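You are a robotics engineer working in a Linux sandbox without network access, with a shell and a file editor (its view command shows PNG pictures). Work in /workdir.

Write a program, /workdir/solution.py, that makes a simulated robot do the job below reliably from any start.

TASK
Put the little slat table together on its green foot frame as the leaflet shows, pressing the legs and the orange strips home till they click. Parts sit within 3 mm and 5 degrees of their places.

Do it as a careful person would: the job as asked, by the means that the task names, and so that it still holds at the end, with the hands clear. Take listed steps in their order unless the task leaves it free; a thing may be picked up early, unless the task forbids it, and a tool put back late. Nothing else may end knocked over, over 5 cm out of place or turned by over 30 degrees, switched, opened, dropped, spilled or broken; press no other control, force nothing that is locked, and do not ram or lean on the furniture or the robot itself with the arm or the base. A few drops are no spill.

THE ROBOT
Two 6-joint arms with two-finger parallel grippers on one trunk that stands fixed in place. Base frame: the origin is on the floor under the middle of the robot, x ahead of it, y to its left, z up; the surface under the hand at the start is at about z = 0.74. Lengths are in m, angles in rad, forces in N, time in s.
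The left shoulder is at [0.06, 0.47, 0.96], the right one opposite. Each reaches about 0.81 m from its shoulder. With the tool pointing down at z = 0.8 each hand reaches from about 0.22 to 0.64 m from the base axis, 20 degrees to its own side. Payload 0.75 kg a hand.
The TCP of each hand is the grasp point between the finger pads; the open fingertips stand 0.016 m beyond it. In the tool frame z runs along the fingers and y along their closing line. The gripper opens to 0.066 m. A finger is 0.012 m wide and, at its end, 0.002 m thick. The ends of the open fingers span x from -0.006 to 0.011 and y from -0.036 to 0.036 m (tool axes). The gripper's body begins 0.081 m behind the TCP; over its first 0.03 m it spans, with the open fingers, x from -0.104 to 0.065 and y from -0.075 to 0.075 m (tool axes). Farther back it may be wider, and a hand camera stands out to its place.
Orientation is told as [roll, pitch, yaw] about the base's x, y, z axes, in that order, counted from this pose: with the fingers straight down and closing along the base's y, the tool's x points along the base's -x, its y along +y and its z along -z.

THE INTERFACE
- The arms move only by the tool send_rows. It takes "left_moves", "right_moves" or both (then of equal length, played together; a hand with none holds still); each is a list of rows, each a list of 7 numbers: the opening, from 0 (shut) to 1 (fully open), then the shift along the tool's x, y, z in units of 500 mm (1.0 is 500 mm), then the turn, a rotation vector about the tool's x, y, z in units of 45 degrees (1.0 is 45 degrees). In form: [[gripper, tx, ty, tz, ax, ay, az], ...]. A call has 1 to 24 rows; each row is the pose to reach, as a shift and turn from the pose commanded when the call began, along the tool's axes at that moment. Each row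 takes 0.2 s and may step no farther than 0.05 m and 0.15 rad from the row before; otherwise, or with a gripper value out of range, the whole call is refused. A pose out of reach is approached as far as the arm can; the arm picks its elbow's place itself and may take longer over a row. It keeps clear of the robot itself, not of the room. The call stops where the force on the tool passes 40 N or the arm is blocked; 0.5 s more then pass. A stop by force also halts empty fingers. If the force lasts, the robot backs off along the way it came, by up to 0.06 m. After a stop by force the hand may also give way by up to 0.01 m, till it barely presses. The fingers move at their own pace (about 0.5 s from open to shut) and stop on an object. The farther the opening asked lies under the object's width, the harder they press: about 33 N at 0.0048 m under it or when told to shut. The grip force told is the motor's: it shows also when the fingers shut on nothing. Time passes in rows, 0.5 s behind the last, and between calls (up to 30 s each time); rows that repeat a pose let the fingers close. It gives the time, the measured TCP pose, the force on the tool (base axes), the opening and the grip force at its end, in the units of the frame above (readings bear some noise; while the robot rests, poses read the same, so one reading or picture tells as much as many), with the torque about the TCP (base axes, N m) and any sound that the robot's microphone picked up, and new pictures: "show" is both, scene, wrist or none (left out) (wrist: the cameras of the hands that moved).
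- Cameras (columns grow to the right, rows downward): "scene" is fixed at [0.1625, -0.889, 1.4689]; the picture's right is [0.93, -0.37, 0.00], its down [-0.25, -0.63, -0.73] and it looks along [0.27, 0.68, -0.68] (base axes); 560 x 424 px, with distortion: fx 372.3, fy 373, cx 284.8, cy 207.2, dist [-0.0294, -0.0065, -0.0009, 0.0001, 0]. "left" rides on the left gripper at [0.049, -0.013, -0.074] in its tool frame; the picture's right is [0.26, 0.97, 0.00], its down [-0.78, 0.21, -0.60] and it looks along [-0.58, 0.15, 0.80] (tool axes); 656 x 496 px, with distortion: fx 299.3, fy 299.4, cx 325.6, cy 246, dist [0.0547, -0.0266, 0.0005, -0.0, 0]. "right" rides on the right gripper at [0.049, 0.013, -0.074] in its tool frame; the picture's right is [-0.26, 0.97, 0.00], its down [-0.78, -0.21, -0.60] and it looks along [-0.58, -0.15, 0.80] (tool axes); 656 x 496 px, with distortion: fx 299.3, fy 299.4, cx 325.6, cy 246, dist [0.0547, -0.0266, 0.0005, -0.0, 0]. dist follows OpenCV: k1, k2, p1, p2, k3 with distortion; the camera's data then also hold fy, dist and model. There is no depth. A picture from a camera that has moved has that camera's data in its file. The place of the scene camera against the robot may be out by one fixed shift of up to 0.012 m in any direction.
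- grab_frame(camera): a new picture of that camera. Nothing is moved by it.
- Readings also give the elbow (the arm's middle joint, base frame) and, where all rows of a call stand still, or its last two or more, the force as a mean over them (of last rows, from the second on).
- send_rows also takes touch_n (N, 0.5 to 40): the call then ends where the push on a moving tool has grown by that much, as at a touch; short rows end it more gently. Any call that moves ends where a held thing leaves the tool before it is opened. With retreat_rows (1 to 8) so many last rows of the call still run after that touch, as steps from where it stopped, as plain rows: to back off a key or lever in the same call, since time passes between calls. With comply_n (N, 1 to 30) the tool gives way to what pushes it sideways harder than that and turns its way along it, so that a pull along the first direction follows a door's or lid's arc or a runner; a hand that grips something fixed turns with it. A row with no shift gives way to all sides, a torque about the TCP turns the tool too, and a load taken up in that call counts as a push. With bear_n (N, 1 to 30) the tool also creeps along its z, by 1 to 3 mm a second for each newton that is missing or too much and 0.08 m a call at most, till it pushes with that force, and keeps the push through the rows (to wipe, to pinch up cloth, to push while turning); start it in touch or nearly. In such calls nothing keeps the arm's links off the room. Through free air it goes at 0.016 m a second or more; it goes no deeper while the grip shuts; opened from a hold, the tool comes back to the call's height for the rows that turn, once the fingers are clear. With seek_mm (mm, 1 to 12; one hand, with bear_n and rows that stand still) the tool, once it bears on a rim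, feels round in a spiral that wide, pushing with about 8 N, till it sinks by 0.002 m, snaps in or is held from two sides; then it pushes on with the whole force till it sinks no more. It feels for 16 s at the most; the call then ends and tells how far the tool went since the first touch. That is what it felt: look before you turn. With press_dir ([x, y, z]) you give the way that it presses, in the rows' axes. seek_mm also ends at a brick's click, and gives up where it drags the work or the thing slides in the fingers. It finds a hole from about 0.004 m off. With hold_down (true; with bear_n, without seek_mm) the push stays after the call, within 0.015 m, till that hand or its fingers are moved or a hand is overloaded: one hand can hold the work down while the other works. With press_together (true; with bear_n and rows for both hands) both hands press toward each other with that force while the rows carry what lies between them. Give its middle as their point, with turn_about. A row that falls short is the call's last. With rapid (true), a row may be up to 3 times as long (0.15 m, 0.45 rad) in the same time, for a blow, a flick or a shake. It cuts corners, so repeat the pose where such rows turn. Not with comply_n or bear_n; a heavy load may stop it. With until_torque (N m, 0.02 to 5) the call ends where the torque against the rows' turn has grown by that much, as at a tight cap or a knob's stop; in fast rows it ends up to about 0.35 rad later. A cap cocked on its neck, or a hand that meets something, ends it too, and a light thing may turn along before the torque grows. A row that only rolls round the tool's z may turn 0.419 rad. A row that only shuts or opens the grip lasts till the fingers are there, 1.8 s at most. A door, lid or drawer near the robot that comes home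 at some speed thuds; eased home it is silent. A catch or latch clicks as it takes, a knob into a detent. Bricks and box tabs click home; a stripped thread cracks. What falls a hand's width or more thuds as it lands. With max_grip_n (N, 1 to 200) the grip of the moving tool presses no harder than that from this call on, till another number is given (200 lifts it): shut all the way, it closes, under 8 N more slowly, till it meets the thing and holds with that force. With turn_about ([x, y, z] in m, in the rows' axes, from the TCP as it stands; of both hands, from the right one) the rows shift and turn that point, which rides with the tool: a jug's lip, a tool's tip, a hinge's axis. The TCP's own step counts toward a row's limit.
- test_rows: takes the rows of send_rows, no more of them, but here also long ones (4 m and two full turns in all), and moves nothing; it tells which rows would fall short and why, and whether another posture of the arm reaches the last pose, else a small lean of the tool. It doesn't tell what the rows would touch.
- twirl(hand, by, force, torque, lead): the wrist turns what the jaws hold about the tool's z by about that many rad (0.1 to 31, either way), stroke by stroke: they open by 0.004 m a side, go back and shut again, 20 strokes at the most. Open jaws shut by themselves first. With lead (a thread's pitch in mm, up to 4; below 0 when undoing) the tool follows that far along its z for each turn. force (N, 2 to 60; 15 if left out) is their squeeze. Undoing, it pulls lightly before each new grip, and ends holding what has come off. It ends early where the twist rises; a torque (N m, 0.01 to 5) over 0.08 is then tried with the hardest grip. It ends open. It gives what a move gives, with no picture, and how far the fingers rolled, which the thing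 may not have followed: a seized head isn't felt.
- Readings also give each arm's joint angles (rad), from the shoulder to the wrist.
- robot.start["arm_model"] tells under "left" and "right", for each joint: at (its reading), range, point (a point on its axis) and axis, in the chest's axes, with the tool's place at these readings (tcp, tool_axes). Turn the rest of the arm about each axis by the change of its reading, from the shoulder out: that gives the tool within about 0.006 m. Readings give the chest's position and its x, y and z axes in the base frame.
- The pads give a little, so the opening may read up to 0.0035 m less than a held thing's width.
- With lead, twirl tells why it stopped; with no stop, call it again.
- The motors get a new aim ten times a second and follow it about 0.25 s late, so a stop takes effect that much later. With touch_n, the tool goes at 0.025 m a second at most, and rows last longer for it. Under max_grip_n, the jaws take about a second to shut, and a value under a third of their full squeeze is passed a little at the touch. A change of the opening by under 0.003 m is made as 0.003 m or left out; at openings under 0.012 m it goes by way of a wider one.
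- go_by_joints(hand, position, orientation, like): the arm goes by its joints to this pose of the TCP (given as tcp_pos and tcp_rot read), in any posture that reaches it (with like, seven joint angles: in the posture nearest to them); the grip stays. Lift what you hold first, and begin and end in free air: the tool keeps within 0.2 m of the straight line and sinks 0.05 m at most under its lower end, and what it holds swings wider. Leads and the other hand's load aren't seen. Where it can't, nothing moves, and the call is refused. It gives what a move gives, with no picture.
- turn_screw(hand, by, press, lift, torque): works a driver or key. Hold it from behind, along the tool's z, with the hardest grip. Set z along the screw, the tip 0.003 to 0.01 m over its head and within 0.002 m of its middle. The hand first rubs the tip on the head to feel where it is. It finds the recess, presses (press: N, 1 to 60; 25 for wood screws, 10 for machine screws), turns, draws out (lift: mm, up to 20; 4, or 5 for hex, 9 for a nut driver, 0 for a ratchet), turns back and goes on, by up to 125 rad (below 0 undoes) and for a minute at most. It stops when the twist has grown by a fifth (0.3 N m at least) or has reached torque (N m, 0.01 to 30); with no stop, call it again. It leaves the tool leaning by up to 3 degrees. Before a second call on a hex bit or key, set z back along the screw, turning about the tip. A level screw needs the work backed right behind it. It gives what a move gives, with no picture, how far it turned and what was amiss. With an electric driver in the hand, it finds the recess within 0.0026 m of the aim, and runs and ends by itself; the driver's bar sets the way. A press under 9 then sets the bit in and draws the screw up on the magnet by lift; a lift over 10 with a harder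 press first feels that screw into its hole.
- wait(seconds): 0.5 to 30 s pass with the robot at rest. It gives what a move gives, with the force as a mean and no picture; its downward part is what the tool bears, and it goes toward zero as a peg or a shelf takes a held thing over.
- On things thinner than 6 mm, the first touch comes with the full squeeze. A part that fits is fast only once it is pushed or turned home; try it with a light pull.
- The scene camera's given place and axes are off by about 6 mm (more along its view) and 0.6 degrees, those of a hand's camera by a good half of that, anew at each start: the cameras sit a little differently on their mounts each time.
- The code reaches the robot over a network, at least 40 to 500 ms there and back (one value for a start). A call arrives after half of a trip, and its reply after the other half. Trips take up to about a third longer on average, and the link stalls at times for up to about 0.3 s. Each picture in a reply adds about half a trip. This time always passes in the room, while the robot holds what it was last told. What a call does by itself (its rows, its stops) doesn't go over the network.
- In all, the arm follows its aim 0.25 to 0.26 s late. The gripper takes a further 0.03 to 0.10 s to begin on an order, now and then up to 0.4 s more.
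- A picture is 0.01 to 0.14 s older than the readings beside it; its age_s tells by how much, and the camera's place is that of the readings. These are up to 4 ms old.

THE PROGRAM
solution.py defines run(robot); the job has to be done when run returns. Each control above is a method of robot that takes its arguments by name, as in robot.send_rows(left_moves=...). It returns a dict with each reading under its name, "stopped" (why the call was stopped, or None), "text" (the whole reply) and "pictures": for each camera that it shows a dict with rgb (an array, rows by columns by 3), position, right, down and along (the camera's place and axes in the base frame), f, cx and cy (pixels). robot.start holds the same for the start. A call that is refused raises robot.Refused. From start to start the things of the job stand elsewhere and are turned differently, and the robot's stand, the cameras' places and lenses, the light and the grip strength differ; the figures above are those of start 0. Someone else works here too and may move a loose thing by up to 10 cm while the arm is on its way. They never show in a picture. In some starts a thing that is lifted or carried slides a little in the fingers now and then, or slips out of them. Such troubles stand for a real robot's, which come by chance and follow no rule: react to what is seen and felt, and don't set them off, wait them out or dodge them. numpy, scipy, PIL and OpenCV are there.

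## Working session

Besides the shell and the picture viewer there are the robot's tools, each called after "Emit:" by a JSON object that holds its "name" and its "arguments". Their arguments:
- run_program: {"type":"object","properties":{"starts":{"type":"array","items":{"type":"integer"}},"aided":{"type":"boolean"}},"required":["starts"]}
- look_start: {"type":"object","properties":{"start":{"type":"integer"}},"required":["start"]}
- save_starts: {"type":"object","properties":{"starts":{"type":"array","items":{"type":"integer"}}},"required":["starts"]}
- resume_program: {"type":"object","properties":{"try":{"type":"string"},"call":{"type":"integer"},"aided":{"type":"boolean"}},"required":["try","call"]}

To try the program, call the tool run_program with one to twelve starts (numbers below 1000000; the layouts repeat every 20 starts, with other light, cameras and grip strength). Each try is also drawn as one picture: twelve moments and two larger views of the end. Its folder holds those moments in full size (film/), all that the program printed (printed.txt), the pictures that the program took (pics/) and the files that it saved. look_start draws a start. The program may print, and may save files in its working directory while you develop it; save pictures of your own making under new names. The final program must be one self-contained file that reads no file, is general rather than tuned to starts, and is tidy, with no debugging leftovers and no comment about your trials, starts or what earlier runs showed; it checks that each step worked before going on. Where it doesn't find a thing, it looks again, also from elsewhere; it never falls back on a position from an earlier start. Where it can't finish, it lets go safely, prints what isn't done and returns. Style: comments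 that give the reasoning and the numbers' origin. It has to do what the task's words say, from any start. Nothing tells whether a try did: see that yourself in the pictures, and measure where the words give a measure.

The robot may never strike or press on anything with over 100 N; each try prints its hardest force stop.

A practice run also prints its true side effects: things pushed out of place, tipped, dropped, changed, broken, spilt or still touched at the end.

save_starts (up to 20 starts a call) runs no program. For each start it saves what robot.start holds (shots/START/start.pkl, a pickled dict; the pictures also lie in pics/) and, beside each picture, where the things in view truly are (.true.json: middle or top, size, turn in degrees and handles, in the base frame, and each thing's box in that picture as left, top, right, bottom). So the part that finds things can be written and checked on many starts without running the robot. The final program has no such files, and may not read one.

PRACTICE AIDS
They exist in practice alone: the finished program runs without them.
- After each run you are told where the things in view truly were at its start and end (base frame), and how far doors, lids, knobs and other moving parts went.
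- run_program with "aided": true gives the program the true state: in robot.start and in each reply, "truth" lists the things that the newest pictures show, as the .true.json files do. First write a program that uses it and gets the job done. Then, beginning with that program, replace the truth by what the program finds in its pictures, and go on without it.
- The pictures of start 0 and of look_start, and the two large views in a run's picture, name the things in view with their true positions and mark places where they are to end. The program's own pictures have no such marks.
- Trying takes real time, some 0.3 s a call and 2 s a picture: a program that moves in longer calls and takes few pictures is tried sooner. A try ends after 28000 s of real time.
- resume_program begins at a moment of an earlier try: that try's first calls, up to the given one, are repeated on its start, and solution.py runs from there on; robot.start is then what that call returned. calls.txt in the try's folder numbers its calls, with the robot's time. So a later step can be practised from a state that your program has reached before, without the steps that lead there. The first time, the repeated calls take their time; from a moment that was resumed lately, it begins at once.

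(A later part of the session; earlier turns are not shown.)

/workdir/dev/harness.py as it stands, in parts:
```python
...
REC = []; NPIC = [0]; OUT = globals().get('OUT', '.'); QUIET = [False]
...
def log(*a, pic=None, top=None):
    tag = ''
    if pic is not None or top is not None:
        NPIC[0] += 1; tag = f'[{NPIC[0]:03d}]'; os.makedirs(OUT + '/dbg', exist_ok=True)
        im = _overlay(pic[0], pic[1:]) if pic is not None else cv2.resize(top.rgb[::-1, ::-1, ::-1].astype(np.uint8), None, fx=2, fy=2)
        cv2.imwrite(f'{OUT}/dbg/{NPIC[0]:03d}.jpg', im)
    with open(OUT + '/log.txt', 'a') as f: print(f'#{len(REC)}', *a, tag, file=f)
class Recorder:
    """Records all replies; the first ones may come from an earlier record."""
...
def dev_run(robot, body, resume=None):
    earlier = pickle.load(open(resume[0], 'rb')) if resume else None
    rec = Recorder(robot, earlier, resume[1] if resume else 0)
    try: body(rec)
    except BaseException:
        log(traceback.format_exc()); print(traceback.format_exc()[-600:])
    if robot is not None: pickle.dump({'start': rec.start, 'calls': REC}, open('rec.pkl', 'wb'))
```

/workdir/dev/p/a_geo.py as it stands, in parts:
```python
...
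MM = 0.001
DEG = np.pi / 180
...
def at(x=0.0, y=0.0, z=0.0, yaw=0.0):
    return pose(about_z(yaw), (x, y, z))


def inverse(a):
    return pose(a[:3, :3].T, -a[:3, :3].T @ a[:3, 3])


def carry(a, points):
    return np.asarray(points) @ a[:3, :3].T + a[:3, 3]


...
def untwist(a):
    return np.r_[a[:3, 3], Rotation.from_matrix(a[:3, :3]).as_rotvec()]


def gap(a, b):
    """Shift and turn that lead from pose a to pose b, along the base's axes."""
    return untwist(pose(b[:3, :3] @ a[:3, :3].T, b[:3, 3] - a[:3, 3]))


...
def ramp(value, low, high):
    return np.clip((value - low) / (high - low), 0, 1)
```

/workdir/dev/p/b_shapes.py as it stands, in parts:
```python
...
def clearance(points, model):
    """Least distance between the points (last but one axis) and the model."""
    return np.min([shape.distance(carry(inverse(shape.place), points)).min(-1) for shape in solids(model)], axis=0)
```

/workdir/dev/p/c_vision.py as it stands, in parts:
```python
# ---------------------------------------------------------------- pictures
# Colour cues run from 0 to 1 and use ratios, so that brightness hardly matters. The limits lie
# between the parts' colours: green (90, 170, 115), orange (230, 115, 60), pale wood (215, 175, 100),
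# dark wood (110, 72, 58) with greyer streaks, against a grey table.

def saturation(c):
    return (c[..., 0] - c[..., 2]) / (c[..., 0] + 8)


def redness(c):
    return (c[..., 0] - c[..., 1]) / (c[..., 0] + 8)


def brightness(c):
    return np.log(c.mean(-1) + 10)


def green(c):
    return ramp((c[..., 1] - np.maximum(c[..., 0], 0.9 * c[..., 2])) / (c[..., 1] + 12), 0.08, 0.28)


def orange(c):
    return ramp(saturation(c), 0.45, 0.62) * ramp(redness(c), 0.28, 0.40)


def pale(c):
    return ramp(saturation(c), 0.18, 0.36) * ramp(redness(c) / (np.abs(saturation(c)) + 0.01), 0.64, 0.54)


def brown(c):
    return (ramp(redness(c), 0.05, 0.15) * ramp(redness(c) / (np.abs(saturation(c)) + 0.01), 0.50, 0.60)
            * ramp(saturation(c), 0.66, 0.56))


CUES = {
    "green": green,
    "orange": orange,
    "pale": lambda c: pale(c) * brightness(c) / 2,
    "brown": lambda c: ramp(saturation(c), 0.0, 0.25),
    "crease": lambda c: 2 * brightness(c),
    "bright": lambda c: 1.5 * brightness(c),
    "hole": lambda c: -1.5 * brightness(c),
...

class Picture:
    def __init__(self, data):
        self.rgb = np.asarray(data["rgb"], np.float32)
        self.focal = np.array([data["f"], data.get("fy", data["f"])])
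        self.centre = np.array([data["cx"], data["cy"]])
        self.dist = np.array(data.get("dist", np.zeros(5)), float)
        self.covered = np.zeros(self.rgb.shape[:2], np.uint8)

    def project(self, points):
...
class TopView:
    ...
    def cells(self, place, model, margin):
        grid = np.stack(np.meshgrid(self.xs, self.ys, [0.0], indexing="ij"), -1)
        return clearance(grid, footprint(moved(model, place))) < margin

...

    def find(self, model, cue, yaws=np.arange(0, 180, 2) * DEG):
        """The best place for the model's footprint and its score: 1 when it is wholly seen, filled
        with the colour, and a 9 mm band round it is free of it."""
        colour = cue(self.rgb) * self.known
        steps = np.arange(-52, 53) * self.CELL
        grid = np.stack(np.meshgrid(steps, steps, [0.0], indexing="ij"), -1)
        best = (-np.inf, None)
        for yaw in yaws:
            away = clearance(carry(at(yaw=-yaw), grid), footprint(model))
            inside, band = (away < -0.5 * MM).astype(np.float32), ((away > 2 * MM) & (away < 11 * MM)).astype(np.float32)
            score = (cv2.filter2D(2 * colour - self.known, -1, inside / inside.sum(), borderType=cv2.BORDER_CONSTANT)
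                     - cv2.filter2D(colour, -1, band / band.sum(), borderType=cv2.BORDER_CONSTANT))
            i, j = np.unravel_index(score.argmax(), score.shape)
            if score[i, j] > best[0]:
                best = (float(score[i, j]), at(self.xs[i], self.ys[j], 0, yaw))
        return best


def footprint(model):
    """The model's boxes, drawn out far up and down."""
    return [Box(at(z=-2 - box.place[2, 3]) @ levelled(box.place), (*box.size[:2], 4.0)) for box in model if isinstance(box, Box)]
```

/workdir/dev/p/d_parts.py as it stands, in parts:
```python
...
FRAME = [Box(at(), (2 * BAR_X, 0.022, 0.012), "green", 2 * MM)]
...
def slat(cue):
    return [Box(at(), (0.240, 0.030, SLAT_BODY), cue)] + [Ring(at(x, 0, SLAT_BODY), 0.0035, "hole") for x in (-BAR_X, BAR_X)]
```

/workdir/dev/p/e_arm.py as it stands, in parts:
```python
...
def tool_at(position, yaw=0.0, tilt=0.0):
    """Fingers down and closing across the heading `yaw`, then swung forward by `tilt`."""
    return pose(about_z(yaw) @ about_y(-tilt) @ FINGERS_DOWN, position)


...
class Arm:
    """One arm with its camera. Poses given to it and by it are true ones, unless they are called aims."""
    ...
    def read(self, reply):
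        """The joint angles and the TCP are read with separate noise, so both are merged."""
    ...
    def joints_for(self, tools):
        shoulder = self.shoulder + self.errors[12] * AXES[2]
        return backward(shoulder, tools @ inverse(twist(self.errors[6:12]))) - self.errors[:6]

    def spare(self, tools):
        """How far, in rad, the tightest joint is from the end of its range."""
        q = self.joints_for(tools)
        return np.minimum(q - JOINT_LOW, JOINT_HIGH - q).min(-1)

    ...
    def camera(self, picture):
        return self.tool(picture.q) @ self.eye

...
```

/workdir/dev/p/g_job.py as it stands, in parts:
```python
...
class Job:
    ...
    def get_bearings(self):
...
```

```bash
cd /workdir; cat dev/p/g_job.py dev/harness.py dev/mk.sh dev/x1.py dev/dbg.py
```

```text
# ---------------------------------------------------------------- the job

WORK_X, WORK_Y = (0.13, 0.78), (-0.72, 0.68)  # what the arms can reach of the table
CRUISE = 0.95


@dataclass
class Thing:
    name: str
    model: list
    cue: object
    place: np.ndarray = None


class Job:
    def __init__(self, robot):
        self.robot = robot
        self.right, self.left = Arm(robot, "right"), Arm(robot, "left")
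        self.arms = (self.right, self.left)
        self.frame = None
        self.sightings, self.stay = [], 0

    def park(self, arm):
        arm.travel(tool_at((0.30, 0.45 * arm.sign, 1.02)), CRUISE)

    def survey(self, arm):
        """Pictures of the arm's side of the table, and of the middle, from 0.4 m above."""
        pictures = []
        for x, y, yaw, tilt in ((0.25, 0.30, 0, -5), (0.39, 0.32, 0, 0), (0.52, 0.32, 0, 10), (0.33, 0.10, -30, 0)):
            arm.travel(tool_at((x, y * arm.sign, 1.05), yaw * DEG * arm.sign, tilt * DEG), CRUISE)
            pictures.append(arm.picture())
        return pictures

    def sight_frame(self, arm, picture, search):
        """Fits the bare frame, free in all six directions, and improves the calibration with it."""
        camera, guess = arm.camera(picture), self.frame
        if search:
            score, guess = TopView([(picture, camera)], WORK_X, (-0.4, 0.4), TABLE + 0.012).find(FRAME, green, np.arange(0, 180, 4) * DEG)
            guess = at(z=TABLE) @ guess
            if self.frame is not None and guess[:3, 0] @ self.frame[:3, 0] < 0:
                guess = guess @ at(yaw=np.pi)
        fit = fit_model(picture, FRAME, inverse(camera) @ guess, [0.015] * 3 + [0.06] * 3, 20 if search else 12)
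        log("frame", arm.side, search and round(score, 2), len(fit.found), round(fit.share(), 2), pic=(picture, fit))
        if fit.share() < 0.45 or fit.found.sum() < 100:
            return False
        self.sightings.append((arm, picture, fit, self.stay))
        frames, misses = calibrate(self.arms, self.sightings)
        self.frame = frames[self.stay]
        log("  misses", misses)
        return True

    def view_frame(self, arm, views):
        seen = 0
        for yaw, tilt, distance in views:
            for lean in (0, 10, 20):
                goal = arm.viewpoint(self.frame[:3, 3], arm.bearing(self.frame[:3, 3]) + yaw * DEG, (tilt + lean) * DEG, distance)
                goal[2, 3] = max(goal[2, 3], 0.90)
                if arm.spare(goal) > 0.05:
                    arm.travel(goal, 0.93)
                    picture = arm.picture()
                    seen += self.sight_frame(arm, picture, False) or self.sight_frame(arm, picture, True)
                    break
        return seen

    def get_bearings(self):
        views = []
        for arm in self.arms:
            self.park(arm)
        for arm in self.arms:
            pictures = self.survey(arm)
            arm.find_eye(pictures)
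            for picture in pictures[::-1]:
                if self.sight_frame(arm, picture, True):
                    break
            self.view_frame(arm, ((0, -5, 0.27), (-45, 5, 0.24), (45, 5, 0.24), (0, 25, 0.27)))
            self.park(arm)
            views += [(arm, picture) for picture in pictures]
        top = TopView([(picture, arm.camera(picture)) for arm, picture in views], WORK_X, WORK_Y, TABLE + 0.016)
        log("top", top=top)
        top.strike_out(self.frame, FRAME)
        self.things = []
        for name, model, cue, count in (("pale slat", slat("pale"), pale, 4), ("dark slat", slat("brown"), brown, 2),
                                        ("holder", HOLDER, pale, 1), ("rail", RAIL, green, 2), ("strip", STRIP, orange, 2)):
            for _ in range(count):
                score, place = top.find(model, cue)
                top.strike_out(place, model)
                log(name, round(score, 2), place[:2, 3], round(heading(place) / DEG))
                self.things.append(Thing(name, model, cue, place))


# ---- development harness (not part of the final program)
import pickle, os, time, traceback
np.set_printoptions(precision=3, suppress=True, linewidth=200)
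REC = []; NPIC = [0]; OUT = globals().get('OUT', '.'); QUIET = [False]
def _overlay(pic, fits, sc=1.5):
    im = cv2.resize(np.clip(pic.rgb[:, :, ::-1], 0, 255).astype(np.uint8), None, fx=sc, fy=sc, interpolation=cv2.INTER_CUBIC)
    cv2.drawContours(im, cv2.findContours(cv2.resize(pic.covered, None, fx=sc, fy=sc, interpolation=cv2.INTER_NEAREST), cv2.RETR_LIST, cv2.CHAIN_APPROX_NONE)[0], -1, (255, 200, 0), 1)
    for f in fits:
        if f is None or len(f.points) == 0: continue
        for u, ok in zip(pic.project(carry(f.pose, f.points)), f.found):
            cv2.circle(im, tuple(np.round(((u + .5) * sc - .5) * 8).astype(int)), 9, (255, 0, 255) if ok else (0, 255, 255), -1, cv2.LINE_AA, 3)
    return im
def log(*a, pic=None, top=None):
    tag = ''
    if pic is not None or top is not None:
        NPIC[0] += 1; tag = f'[{NPIC[0]:03d}]'; os.makedirs(OUT + '/dbg', exist_ok=True)
        im = _overlay(pic[0], pic[1:]) if pic is not None else cv2.resize(top.rgb[::-1, ::-1, ::-1].astype(np.uint8), None, fx=2, fy=2)
        cv2.imwrite(f'{OUT}/dbg/{NPIC[0]:03d}.jpg', im)
    with open(OUT + '/log.txt', 'a') as f: print(f'#{len(REC)}', *a, tag, file=f)
class Recorder:
    """Records all replies; the first ones may come from an earlier record."""
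    def __init__(self, robot, earlier=None, upto=0):
        self.robot, self.earlier, self.upto = robot, earlier, upto
        self.start = earlier['start'] if earlier else robot.start
        self.Refused = getattr(robot, 'Refused', Exception)
    def __getattr__(self, name):
        def call(**kw):
            if self.earlier and len(REC) < self.upto:
                n, k, r = self.earlier['calls'][len(REC)]
                assert n == name, (len(REC), n, name)
            else:
                r = getattr(self.robot, name)(**kw)
            REC.append((name, kw, r))
            if r.get('stopped'): log('STOPPED', r['stopped'][:200])
            snd = [l for l in r['text'].split('\n') if 'sound' in l.lower() or 'heard' in l.lower()]
            if snd: log('SOUND', snd)
            return r
        return call
def dev_run(robot, body, resume=None):
    earlier = pickle.load(open(resume[0], 'rb')) if resume else None
    rec = Recorder(robot, earlier, resume[1] if resume else 0)
    try: body(rec)
    except BaseException:
        log(traceback.format_exc()); print(traceback.format_exc()[-600:])
    if robot is not None: pickle.dump({'start': rec.start, 'calls': REC}, open('rec.pkl', 'wb'))
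#!/bin/bash
# mk.sh experiment.py : builds solution.py from the parts, the harness and an experiment
cd /workdir; cat dev/p/[a-z]_*.py dev/harness.py $1 > solution.py; python -m py_compile solution.py
def body(robot):
    print(os.getcwd(), os.path.exists('/workdir/runs/009_start5/log.pkl'), os.cpu_count())
    t=time.time();job=Job(robot);job.get_bearings()
    log(job.frame[:2,3],heading(job.frame)/DEG,job.right.errors*1000,job.left.errors*1000);print(time.time()-t)
def run(robot): dev_run(robot, body)
import json,pickle,sys,os
sys.path.insert(0,'/workdir/dev')
def load_parts(*names):
    g={'__name__':'sol'}
    import types;m=types.ModuleType('sol');sys.modules['sol']=m
    for n in names: exec(compile(open(f'/workdir/dev/p/{n}.py').read(),f'/workdir/dev/p/{n}.py','exec'),m.__dict__)
    return m
import numpy as np,cv2
np.set_printoptions(precision=2,suppress=True,linewidth=200)
def rawcam(S,d):
    R=np.c_[d['right'],d['down'],d['along']];u,_,v=np.linalg.svd(R);return S.pose(u@v,d['position'])
def overlay(S,pic,fits,sc=2,mask=True):
    im=cv2.resize(np.clip(pic.rgb[:,:,::-1],0,255).astype(np.uint8),None,fx=sc,fy=sc,interpolation=cv2.INTER_CUBIC)
    if mask: cv2.drawContours(im,cv2.findContours(cv2.resize(pic.covered,None,fx=sc,fy=sc,interpolation=cv2.INTER_NEAREST),cv2.RETR_LIST,cv2.CHAIN_APPROX_NONE)[0],-1,(255,200,0),1)
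    for f in fits:
        if len(f.points)==0: continue
        for u,ok in zip(pic.project(S.carry(f.pose,f.points)),f.found): cv2.circle(im,tuple(np.round(((u+.5)*sc-.5)*8).astype(int)),int(6*sc),(255,0,255) if ok else (0,255,255),-1,cv2.LINE_AA,3)
    return im
def tile(ims,cols,out):
    ims=list(ims)
    while len(ims)%cols: ims.append(ims[0]*0)
    cv2.imwrite(out,np.vstack([np.hstack(ims[i:i+cols]) for i in range(0,len(ims),cols)]))
```

View /workdir/start0/pics/000_scene.png

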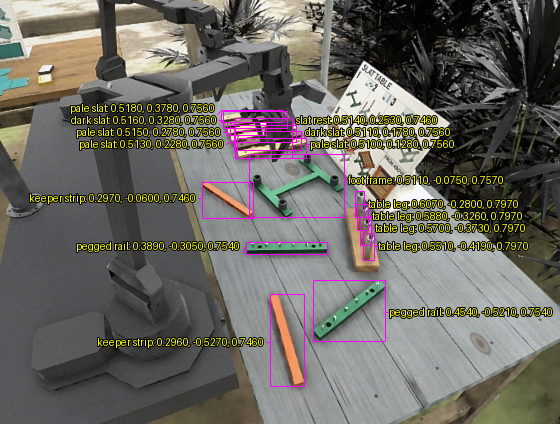

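```bash
cd /workdir; cat runs/010_start1/log.txt; ls runs/010_start1 runs/010_start1/dbg; cat dev/mm.py; python dev/mm.py v/t.jpg 2 1 0 runs/010_start1/dbg/011.jpg runs/010_start8/dbg/011.jpg; ls runs/010_start8/dbg
```

```text
#14 frame right 0.24 269 0.76 [001]
#14   misses [0.113] 
#16 frame right False 360 0.71 [002]
#16   misses [1.372 0.827] 
#18 frame right False 333 0.77 [003]
#18   misses [1.731 1.011 0.982] 
#20 frame right False 397 0.76 [004]
#20   misses [1.705 1.61  1.422 1.574] 
#22 frame right False 430 0.69 [005]
#22   misses [1.778 1.367 1.553 1.657 0.741] 
#31 frame left 0.58 478 0.79 [006]
#31   misses [1.769 1.367 1.528 1.693 0.734 0.39 ] 
#33 frame left False 389 0.75 [007]
#33   misses [1.767 1.366 1.522 1.704 0.734 1.345 1.489] 
#35 frame left False 372 0.74 [008]
#35   misses [1.766 1.365 1.521 1.706 0.733 1.269 1.774 0.643] 
#37 frame left False 320 0.82 [009]
#37   misses [1.765 1.365 1.519 1.71  0.733 1.955 1.683 1.68  2.374] 
#39 frame left False 335 0.8 [010]
#39   misses [1.798 1.277 1.629 1.87  0.784 2.059 1.741 2.058 2.272 4.624] 
#40 top [011]
#40 pale slat 0.8 [0.376 0.399] 174 
#40 pale slat 0.77 [0.382 0.447] 174 
#40 pale slat 0.73 [0.394 0.549] 174 
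#40 pale slat 0.71 [ 0.184 -0.375] 90 
#40 dark slat 0.75 [0.373 0.348] 174 
#40 dark slat 0.56 [0.388 0.498] 174 
#40 holder 0.61 [ 0.559 -0.171] 80 
#40 rail 0.85 [ 0.37  -0.225] 6 
#40 rail 0.83 [ 0.364 -0.081] 170 
#40 strip 0.01 [ 0.778 -0.123] 0 
#40 strip 0.0 [0.16  0.273] 104 
#40 [0.397 0.107] 108.69377693154374 [ 11.636   0.991   4.49  -42.359   2.376  -1.597  -0.395   0.611  -0.608  -2.46    2.979  -0.016   1.432] [-18.34    2.368  -4.93   25.035  -1.437  28.891  -0.495  -0.405  -1.109  -2.671   2.484   0.272  -0.062] 
runs/010_start1:
calls.txt
dbg
film
film.png
log.txt
pics
printed.txt
rec.pkl
solution.py

runs/010_start1/dbg:
001.jpg
002.jpg
003.jpg
004.jpg
005.jpg
006.jpg
007.jpg
008.jpg
009.jpg
010.jpg
011.jpg
import sys,cv2,numpy as np
# usage: mm.py out cols scale rot files...
out,cols,sc,rot=sys.argv[1],int(sys.argv[2]),float(sys.argv[3]),int(sys.argv[4])
ims=[]
for f in sys.argv[5:]:
    im=cv2.imread(f)
    if rot: im=im[::-1,::-1].copy()
    im=cv2.resize(im,(int(656*sc),int(496*sc)),interpolation=cv2.INTER_CUBIC if sc>=1 else cv2.INTER_AREA)
    cv2.putText(im,f.split('/')[-1][:-4],(5,18),0,0.6,(0,255,255),2)
    ims.append(im)
while len(ims)%cols: ims.append(ims[0]*0)
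cv2.imwrite(out,np.vstack([np.hstack(ims[i:i+cols]) for i in range(0,len(ims),cols)]))
001.jpg
002.jpg
003.jpg
004.jpg
005.jpg
006.jpg
007.jpg
008.jpg
009.jpg
010.jpg
011.jpg
```

```bash
cd /workdir; python -c "
import cv2,numpy as np
a=cv2.imread('runs/010_start1/dbg/011.jpg');b=cv2.imread('runs/010_start8/dbg/011.jpg');cv2.imwrite('v/t.jpg',np.vstack([a,b]))"; cat runs/010_start8/log.txt | tail -16; cat dev/lay.py
```

```text
#37   misses [0.77  2.555 2.095 3.538 1.612 1.178 3.142 2.597 1.655] 
#39 frame left False 384 0.8 [010]
#39   misses [0.761 2.582 2.045 3.548 1.609 1.043 3.594 3.026 1.964 2.427] 
#40 top [011]
#40 pale slat 0.3 [ 0.541 -0.27 ] 84 
#40 pale slat 0.28 [ 0.574 -0.285] 84 
#40 pale slat 0.07 [0.451 0.204] 8 
#40 pale slat 0.06 [0.427 0.339] 8 
#40 dark slat 0.81 [0.418 0.393] 10 
#40 dark slat 0.8 [0.445 0.246] 10 
#40 holder 0.05 [ 0.778 -0.192] 130 
#40 rail 0.89 [ 0.373 -0.285] 174 
#40 rail 0.86 [ 0.334 -0.165] 10 
#40 strip 0.0 [ 0.163 -0.057] 74 
#40 strip 0.0 [ 0.163 -0.057] 74 
#40 [0.529 0.01 ] 74.08336722779916 [-11.231   4.439  -4.716 -20.48   -9.     21.973   0.563   0.118  -0.308   2.13   -1.748   0.212   0.919] [ -3.369  10.142 -16.039 -26.266 -62.154  32.937   1.594  -3.521  -9.306   8.577   3.908   0.292   0.889] 
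import json, numpy as np
for s in range(20):
    allt={}
    for c in ['scene','left','right']:
        for x in json.load(open(f'shots/{s}/pics/000_{c}.true.json'))['things']:
            allt[(x['name'],tuple(x['centre']))]=x
    t=list(allt.values())
    def g(n): return ' '.join(f"({x['centre'][0]:.3f},{x['centre'][1]:.3f},{x['yaw']:.0f})" for x in t if x['name']==n)
    print(s,'F',g('foot frame'),'R',g('pegged rail'),'K',g('keeper strip'))
    print('    L',g('table leg'),' rest',g('slat rest'), set(x['name'] for x in t)-{'foot frame','pegged rail','keeper strip','table leg','slat rest','pale slat','dark slat'})
    sl=sorted([x for x in t if x['name'].endswith(' slat')],key=lambda x:x['centre'][1])
    print('    S',''.join(x['name'][0] for x in sl),sl[0]['centre'],sl[-1]['centre'],sl[0]['yaw'], set(tuple(x['size']) for x in t).__len__())
```

View /workdir/v/t.jpg

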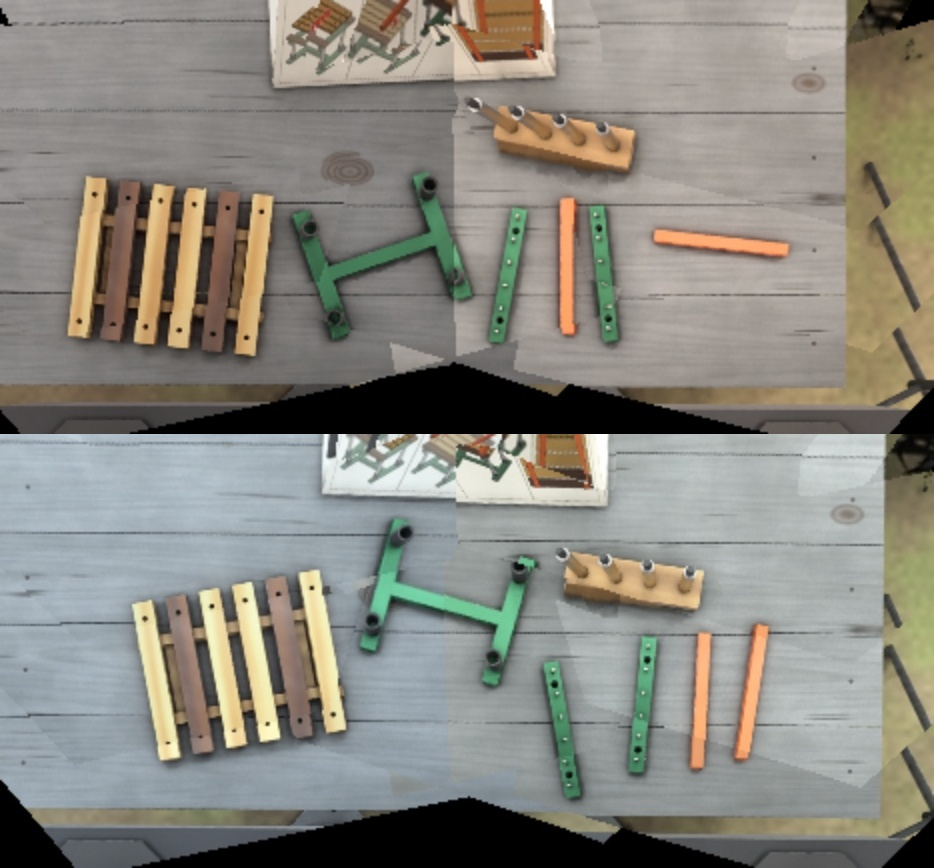

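```bash
cd /workdir; cat > dev/off.py <<'E'
"""offline helpers: load all parts + harness as a module, replay a record"""
import sys,types,glob,pickle,os,json
import numpy as np,cv2
def load(out='/workdir/v/off'):
    os.makedirs(out,exist_ok=True)
    for f in glob.glob(out+'/dbg/*')+glob.glob(out+'/log.txt'): os.remove(f)
    m=types.ModuleType('sol');sys.modules['sol']=m;m.OUT=out
    for f in sorted(glob.glob('/workdir/dev/p/[a-z]_*.py'))+['/workdir/dev/harness.py']:
        exec(compile(open(f).read(),f,'exec'),m.__dict__)
    return m
def replay(S,run,upto=10**9):
    S.REC.clear()
    rec=pickle.load(open(f'/workdir/runs/{run}/rec.pkl','rb'))
    return S.Recorder(None,rec,min(upto,len(rec['calls'])))
def truth(s):
    allt={}
    for c in ['scene','left','right']:
        for x in json.load(open(f'/workdir/shots/{s%20}/pics/000_{c}.true.json'))['things']:
            allt[(x['name'],tuple(x['centre']))]=x
    return list(allt.values())
def tile(ims,cols,out):
    ims=list(ims)
    while len(ims)%cols: ims.append(ims[0]*0)
    cv2.imwrite(out,np.vstack([np.hstack(ims[i:i+cols]) for i in range(0,len(ims),cols)]))
E
cat > /tmp/t.py <<'E'
import sys;sys.path.insert(0,'/workdir/dev')
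from off import *
S=load()
for run in ['010_start1','010_start8']:
    job=S.Job(replay(S,run));e0=[a.eye.copy() for a in job.arms];job.get_bearings()
    for a,e in zip(job.arms,e0): print(run,a.side,'eye',S.gap(e,a.eye)*1000,'err',a.errors*1000)
    for arm,pic,fit,stay in job.sightings:
        w=arm.camera(pic)@fit.pose
        print(arm.side,S.untwist(S.inverse(w)@job.frame)*1000,np.sqrt(np.diag(np.linalg.inv(fit.information)))*1000,pic.q)
E
python /tmp/t.py; python dev/mm.py v/t.jpg 3 0.8 0 runs/010_start8/dbg/00[15679].jpg runs/010_start8/dbg/010.jpg
```

```text
010_start1 right eye [-1.419 -4.739  0.419 -3.58   1.303  1.92 ] err [ 11.636   0.991   4.49  -42.359   2.376  -1.597  -0.395   0.611  -0.608  -2.46    2.979  -0.016   1.432]
010_start1 left eye [-1.525  0.618 -2.961 -7.765  0.661 -1.436] err [-18.34    2.368  -4.93   25.035  -1.437  28.891  -0.495  -0.405  -1.109  -2.671   2.484   0.272  -0.062]
right [ 0.422 -0.385 -0.786 -3.543 -4.868 -2.306] [0.407 0.436 0.704 8.163 6.38  2.252] [0.941 0.347 1.138 0.    1.663 0.416]
right [ 0.226  0.333  0.28  -0.028  1.348 -0.211] [0.128 0.22  0.34  3.054 3.474 1.701] [1.033 0.676 1.095 0.035 1.113 0.003]
right [-0.226 -0.107 -0.14  -3.229  3.243  0.95 ] [0.124 0.167 0.206 3.261 3.552 1.914] [ 1.181  1.03   0.464 -0.168  1.496  0.934]
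right [-0.274 -0.227  0.448  5.135  3.357 -0.578] [0.175 0.114 0.349 3.633 2.902 1.366] [ 0.878  1.046  0.436  0.25   1.511 -0.932]
right [0.105 0.123 0.098 1.089 1.932 0.331] [0.138 0.268 0.3   2.7   2.508 1.477] [1.034 0.483 1.497 0.044 0.722 0.005]
left [-0.037 -0.023  0.652  0.182  6.543 -2.073] [0.117 0.2   0.473 5.754 5.885 1.619] [-0.937  0.354  1.141 -0.002  1.658 -0.412]
left [-0.281 -0.194  0.361  5.754 -4.884  2.008] [0.123 0.151 0.371 5.758 4.996 1.674] [-0.815  0.503  1.335 -0.02   1.407 -0.051]
left [ 0.206  0.008  0.172  3.006 -4.236 -3.504] [0.134 0.149 0.404 3.98  3.781 1.512] [-0.703  0.408  1.564 -0.094  1.12   0.885]
left [ 0.191  0.238 -0.18   7.634  4.176  0.775] [0.115 0.118 0.197 3.049 4.159 1.252] [-0.907  0.405  1.564  0.046  1.127 -0.944]
left [ -0.033  -0.11   -0.275 -18.008  -8.151   7.326] [0.231 0.262 0.441 4.243 2.605 1.793] [-0.805 -0.009  2.225 -0.019  0.492 -0.035]
010_start8 right eye [-1.91   0.331 -1.249  2.21  -1.17  -0.704] err [-11.231   4.439  -4.716 -20.48   -9.     21.973   0.563   0.118  -0.308   2.13   -1.748   0.212   0.919]
010_start8 left eye [ 2.738  1.003  1.354 -2.534 -1.503 12.962] err [ -3.369  10.142 -16.039 -26.266 -62.154  32.937   1.594  -3.521  -9.306   8.577   3.908   0.292   0.889]
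right [ 0.188 -0.233 -0.401 -4.273 -0.982  0.884] [0.468 0.587 1.034 6.161 4.922 2.101] [0.942 0.356 1.13  0.    1.668 0.416]
right [-0.173  0.241  0.472 -8.933  6.101 -2.44 ] [0.134 0.238 0.396 4.891 2.679 1.493] [0.814 0.7   1.075 0.024 1.127 0.   ]
right [ 0.096 -0.204 -0.585 -3.461 -4.208  1.8  ] [0.104 0.181 0.2   2.804 2.835 2.02 ] [ 1.035  0.834  0.873 -0.361  1.235  1.095]
right [-0.437 -0.027  0.69   5.656 12.58   1.923] [0.298 0.122 0.402 2.812 2.604 1.304] [ 0.578  0.845  0.85   0.408  1.256 -1.123]
right [-0.136 -0.209  0.191 -5.66   0.036 -1.516] [0.231 0.243 0.377 3.928 2.358 1.435] [ 0.809  0.492  1.482  0.023  0.748 -0.029]
left [-0.06  -0.052  0.227  0.655  2.821 -2.481] [0.171 0.457 0.636 5.582 5.481 2.767] [-0.942  0.353  1.128  0.002  1.671 -0.414]
left [ -0.685  -0.37    0.778  -4.757 -11.608   4.795] [0.127 0.164 0.305 3.749 5.374 1.86 ] [-0.766  0.935  0.567  0.039  1.613 -0.024]
left [ 0.724  0.531  0.79   0.612 -9.07   1.732] [0.139 0.211 0.405 5.266 2.991 2.024] [-0.622  0.946  0.632 -0.176  1.482  0.908]
left [ 0.234  0.439 -0.186  2.424  3.926 -1.297] [0.117 0.169 0.247 3.074 3.64  1.934] [-0.913  0.898  0.731  0.239  1.431 -0.986]
left [-0.235 -0.344 -0.715  5.219  6.17  -2.913] [0.104 0.261 0.285 2.667 3.033 1.733] [-0.767  0.476  1.539  0.03   0.761 -0.031]
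```

View /workdir/v/t.jpg

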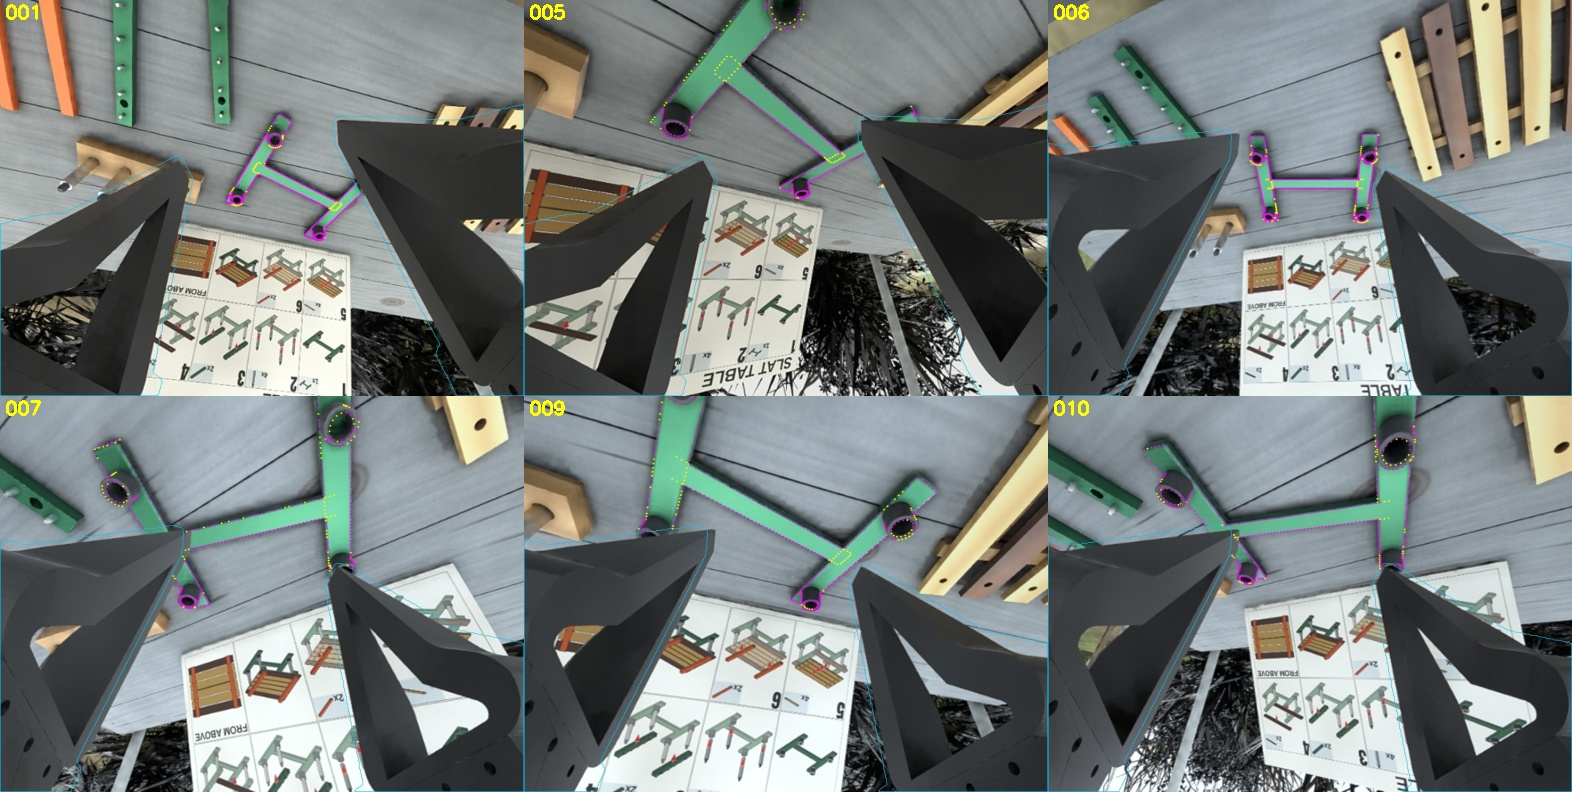

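```bash
cd /workdir; cat > /tmp/t.py <<'E'
import sys;sys.path.insert(0,'/workdir/dev')
from off import *
S=load()
for run,pts in [('010_start1',dict(strip=(567,260),strip2=(720,243),pale=(90,250),dark=(120,260),holder=(590,155),tab=(700,300),tabl=(150,100))),('010_start8',dict(strip=(701,270),strip2=(752,260),pale=(155,250),dark=(190,250),holder=(670,158),tab=(800,300),tabl=(150,70)))]:
    im=cv2.imread(f'/workdir/runs/{run}/dbg/011.jpg')[:,:,::-1].astype(np.float32)
    for k,(u,v) in pts.items(): c=im[v-1:v+2,u-1:u+2].mean((0,1));print(run,k,c,'sat %.2f red %.2f or %.2f pale %.2f'%(S.saturation(c),S.redness(c),S.orange(c),S.pale(c)))
print({(x['name'],tuple(x['size'])) for x in truth(0)})
E
python /tmp/t.py; python dev/lay.py | grep -E "^[0-9]" | cut -c1-150
```

```text
010_start1 strip [253.556 169.889 113.889] sat 0.53 red 0.32 or 0.16 pale 0.52
010_start1 strip2 [253.556 175.222 121.111] sat 0.51 red 0.30 or 0.05 pale 0.60
010_start1 pale [225.444 190.889 131.889] sat 0.40 red 0.15 or 0.00 pale 1.00
010_start1 dark [124.     92.111  79.667] sat 0.34 red 0.24 or 0.00 pale 0.00
010_start1 holder [222.778 170.222 116.444] sat 0.46 red 0.23 or 0.00 pale 1.00
010_start1 tab [176.333 169.333 163.333] sat 0.07 red 0.04 or 0.00 pale 0.00
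010_start1 tabl [147.111 143.111 140.111] sat 0.05 red 0.03 or 0.00 pale 0.00
010_start8 strip [254.    178.778 122.667] sat 0.50 red 0.29 or 0.02 pale 0.78
010_start8 strip2 [254.667 184.222 130.222] sat 0.47 red 0.27 or 0.00 pale 0.86
010_start8 pale [232.    208.333 150.889] sat 0.34 red 0.10 or 0.00 pale 0.88
010_start8 dark [137.    114.111 105.778] sat 0.22 red 0.16 or 0.00 pale 0.00
010_start8 holder [218.556 185.444 138.333] sat 0.35 red 0.15 or 0.00 pale 0.97
010_start8 tab [171.333 177.333 175.778] sat -0.02 red -0.03 or 0.00 pale 0.00
010_start8 tabl [172.778 185.778 194.778] sat -0.12 red -0.07 or 0.00 pale 0.00
{('pegged rail', (0.022, 0.204, 0.028)), ('slat rest', (0.29, 0.136, 0.012)), ('foot frame', (0.216, 0.2, 0.034)), ('keeper strip', (0.018, 0.204, 0.012)), ('pale slat', (0.24, 0.03, 0.008)), ('dark slat', (0.24, 0.03, 0.008)), ('table leg', (0.016, 0.016, 0.102))}
0 F (0.511,-0.075,13) R (0.389,-0.305,-111) (0.454,-0.521,-73) K (0.297,-0.060,26) (0.296,-0.527,-7)
1 F (0.398,0.109,109) R (0.368,-0.080,-100) (0.372,-0.224,-84) K (0.384,-0.169,-90) (0.419,-0.402,-6)
2 F (0.472,-0.013,94) R (0.393,-0.429,-98) (0.363,-0.327,-93) K (0.291,-0.143,160) (0.338,-0.376,-89)
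3 F (0.454,0.027,174) R (0.285,-0.188,-81) (0.333,-0.308,-91) K (0.301,-0.265,-91) (0.318,-0.391,-115)
4 F (0.469,-0.090,-92) R (0.420,-0.258,-90) (0.557,-0.565,85) K (0.477,-0.356,-114) (0.451,-0.447,-99)
5 F (0.325,-0.043,1) R (0.278,-0.187,-99) (0.310,-0.354,-88) K (0.305,-0.275,-96) (0.367,-0.495,-75)
6 F (0.417,-0.085,-1) R (0.278,-0.288,-102) (0.288,-0.481,-88) K (0.338,-0.378,-71) (0.411,-0.552,-90)
7 F (0.435,-0.070,-90) R (0.347,-0.526,-44) (0.325,-0.307,-122) K (0.518,-0.209,90) (0.640,-0.429,-151)
8 F (0.518,0.019,-105) R (0.329,-0.157,-80) (0.369,-0.278,-95) K (0.390,-0.443,82) (0.377,-0.366,-92)
9 F (0.376,0.030,-114) R (0.291,-0.159,-85) (0.292,-0.260,-90) K (0.291,-0.217,-94) (0.377,-0.420,-107)
10 F (0.481,0.019,-100) R (0.398,-0.156,-89) (0.416,-0.504,102) K (0.415,-0.270,-63) (0.407,-0.400,-64)
11 F (0.501,0.023,97) R (0.414,-0.173,89) (0.424,-0.290,-108) K (0.451,-0.123,-89) (0.445,-0.393,83)
12 F (0.492,0.028,-63) R (0.358,-0.154,-90) (0.371,-0.259,-87) K (0.335,-0.199,-88) (0.428,-0.406,-20)
13 F (0.339,-0.071,-13) R (0.320,-0.249,-100) (0.299,-0.368,-89) K (0.278,-0.317,-91) (0.267,-0.499,166)
14 F (0.472,0.079,-11) R (0.304,-0.129,-70) (0.575,-0.349,-83) K (0.278,0.113,18) (0.334,-0.349,66)
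15 F (0.456,-0.009,-177) R (0.245,-0.082,37) (0.557,-0.321,-3) K (0.323,-0.221,-83) (0.281,-0.384,-113)
16 F (0.303,-0.068,180) R (0.374,-0.213,-90) (0.337,-0.318,-97) K (0.315,-0.265,-91) (0.401,-0.468,-65)
17 F (0.412,-0.018,20) R (0.288,-0.207,-101) (0.300,-0.353,-97) K (0.341,-0.274,-89) (0.312,-0.471,71)
18 F (0.382,-0.126,-99) R (0.279,-0.360,-88) (0.304,-0.433,-90) K (0.314,-0.560,80) (0.261,-0.495,-97)
19 F (0.414,0.071,-80) R (0.322,-0.111,-83) (0.337,-0.249,-83) K (0.275,-0.188,-91) (0.341,-0.379,-121)
```

```bash
cd /workdir; python - <<'E'
import re
p='dev/p/c_vision.py';s=open(p).read()
a=s.index('# Colour cues run');b=s.index('class Picture:')
s=s[:a]+'''# Colour cues run from 0 to 1 and use ratios, so that brightness hardly matters. The limits lie
# between the parts' colours: green (90, 170, 115), orange (255, 160, 105), pale wood (225, 190, 130),
# dark wood (120, 90, 80) with greyer streaks, against a grey table. In strong light the red of
# orange and of pale wood is cut off and they look alike: both count as "warm", and size tells them apart.

def saturation(c):
    return (c[..., 0] - c[..., 2]) / (c[..., 0] + 8)


def redness(c):
    return (c[..., 0] - c[..., 1]) / (c[..., 0] + 8)


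def brightness(c):
    return np.log(c.mean(-1) + 10)


def green(c):
    return ramp((c[..., 1] - np.maximum(c[..., 0], 0.9 * c[..., 2])) / (c[..., 1] + 12), 0.08, 0.24)


def warm(c):
    return ramp(saturation(c), 0.14, 0.30) * ramp(c[..., 0], 135, 175)


def brown(c):
    return ramp(redness(c), 0.05, 0.14) * ramp(c[..., 0], 200, 160)


CUES = {
    "green": green,
    "orange": lambda c: ramp(saturation(c), 0.15, 0.45) * ramp(redness(c), 0.05, 0.28),
    "pale": lambda c: ramp(saturation(c), 0.05, 0.30) * brightness(c) / 2,
    "brown": lambda c: ramp(saturation(c), 0.0, 0.25),
    "crease": lambda c: 2 * brightness(c),
    "bright": lambda c: 1.5 * brightness(c),
    "hole": lambda c: -1.5 * brightness(c),
    "black": lambda c: -1.5 * brightness(c) - green(c),
    "finger": lambda c: -1.5 * brightness(c) - 2 * np.ptp(c, axis=-1) / (c.max(-1) + 20),
}


'''+s[b:]
s=s.replace('''        self.rgb = np.asarray(data["rgb"], np.float32)
''','''        rgb = np.asarray(data["rgb"], np.float32)
        # Most of any picture is grey table, which shows the camera's colour cast.
        sample = rgb[::4, ::4].reshape(-1, 3)
        grey = sample[(np.ptp(sample, axis=1) < 0.25 * sample.max(1)) & (sample.max(1) > 70) & (sample.max(1) < 245)]
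        self.rgb = rgb / np.median(grey / grey.mean(1, keepdims=True), axis=0) if len(grey) else rgb
''')
a=s.index('    def find(self, model');b=s.index('def footprint')
s=s[:a]+'''    def find(self, model, cue, step=2 * DEG):
        """The best place for the model's footprint and its score: 1 when it is wholly seen and filled
        with the colour, and a 9 mm band along its sides and across its ends is free of it."""
        colour = cue(self.rgb) * self.known
        steps = np.arange(-54, 55) * self.CELL
        grid = np.stack(np.meshgrid(steps, steps, [0.0], indexing="ij"), -1)

        def mean_over(values, cells):
            return cv2.filter2D(values, -1, (cells / cells.sum()).astype(np.float32), borderType=cv2.BORDER_CONSTANT)

        best = (-np.inf, None)
        for yaw in np.arange(0, np.pi, step):
            local = carry(at(yaw=-yaw), grid)
            away, length = clearance(local, footprint(model)), np.abs(local[:, :, 0, 0])
            inside, band = away < -0.5 * MM, (away > 3 * MM) & (away < 12 * MM)
            ends = band & (length > length[inside].max() + 4 * MM) & (np.abs(local[:, :, 0, 1]) < 9 * MM)
            score = mean_over(2 * colour - self.known, inside) - mean_over(colour, band) - 0.5 * mean_over(colour, ends)
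            i, j = np.unravel_index(score.argmax(), score.shape)
            if score[i, j] > best[0]:
                best = (float(score[i, j]), at(self.xs[i], self.ys[j], 0, yaw))
        return best


'''+s[b:]
open(p,'w').write(s)
p='dev/p/g_job.py';s=open(p).read()
s=s.replace('find(FRAME, green, np.arange(0, 180, 4) * DEG)','find(FRAME, green, 4 * DEG)')
s=s.replace('(tilt + lean) * DEG, distance)','(tilt + lean) * DEG, distance, 16 * DEG)').replace('for lean in (0, 10, 20):','for lean in (0, 10, 20, 30):')
s=s.replace('((0, -5, 0.27), (-45, 5, 0.24), (45, 5, 0.24), (0, 25, 0.27))','((-50, 0, 0.30), (0, 25, 0.32), (50, 0, 0.30))')
s=s.replace('((0.25, 0.30, 0, -5), (0.39, 0.32, 0, 0), (0.52, 0.32, 0, 10), (0.33, 0.10, -30, 0))','((0.27, 0.40, 15, -5), (0.50, 0.36, 0, 5), (0.38, 0.26, 0, 0), (0.27, 0.10, -30, -5))')
s=s.replace('slat("pale"), pale','slat("pale"), warm').replace('HOLDER, pale','HOLDER, warm').replace('STRIP, orange','STRIP, warm')
open(p,'w').write(s)
E
cat > dev/x1.py <<'E'
def body(robot):
    job=Job(robot);job.get_bearings()
def run(robot): dev_run(robot, body)
E
dev/mk.sh dev/x1.py; cat > /tmp/t.py <<'E'
import sys;sys.path.insert(0,'/workdir/dev')
from off import *
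S=load()
a=S.Arm(replay(S,'010_start1'),'right')
for x, y, yaw, tilt in ((0.27, 0.40, 15, -5), (0.50, 0.36, 0, 5), (0.38, 0.26, 0, 0), (0.27, 0.10, -30, -5)):
    g=S.tool_at((x,-y,1.05),-yaw*S.DEG,tilt*S.DEG);print(a.spare(g),a.joints_for(g))
E
python /tmp/t.py
```

```text
0.5084698515962278 [ 0.281 -0.406  2.011  0.045  1.612  0.543]
0.5818875570313895 [ 0.255  0.269  1.25  -0.022  1.538  0.254]
0.5649874224801006 [0.581 0.078 1.508 0.    1.555 0.581]
0.41461469592847755 [1.035 0.283 1.229 0.043 1.705 0.515]
```

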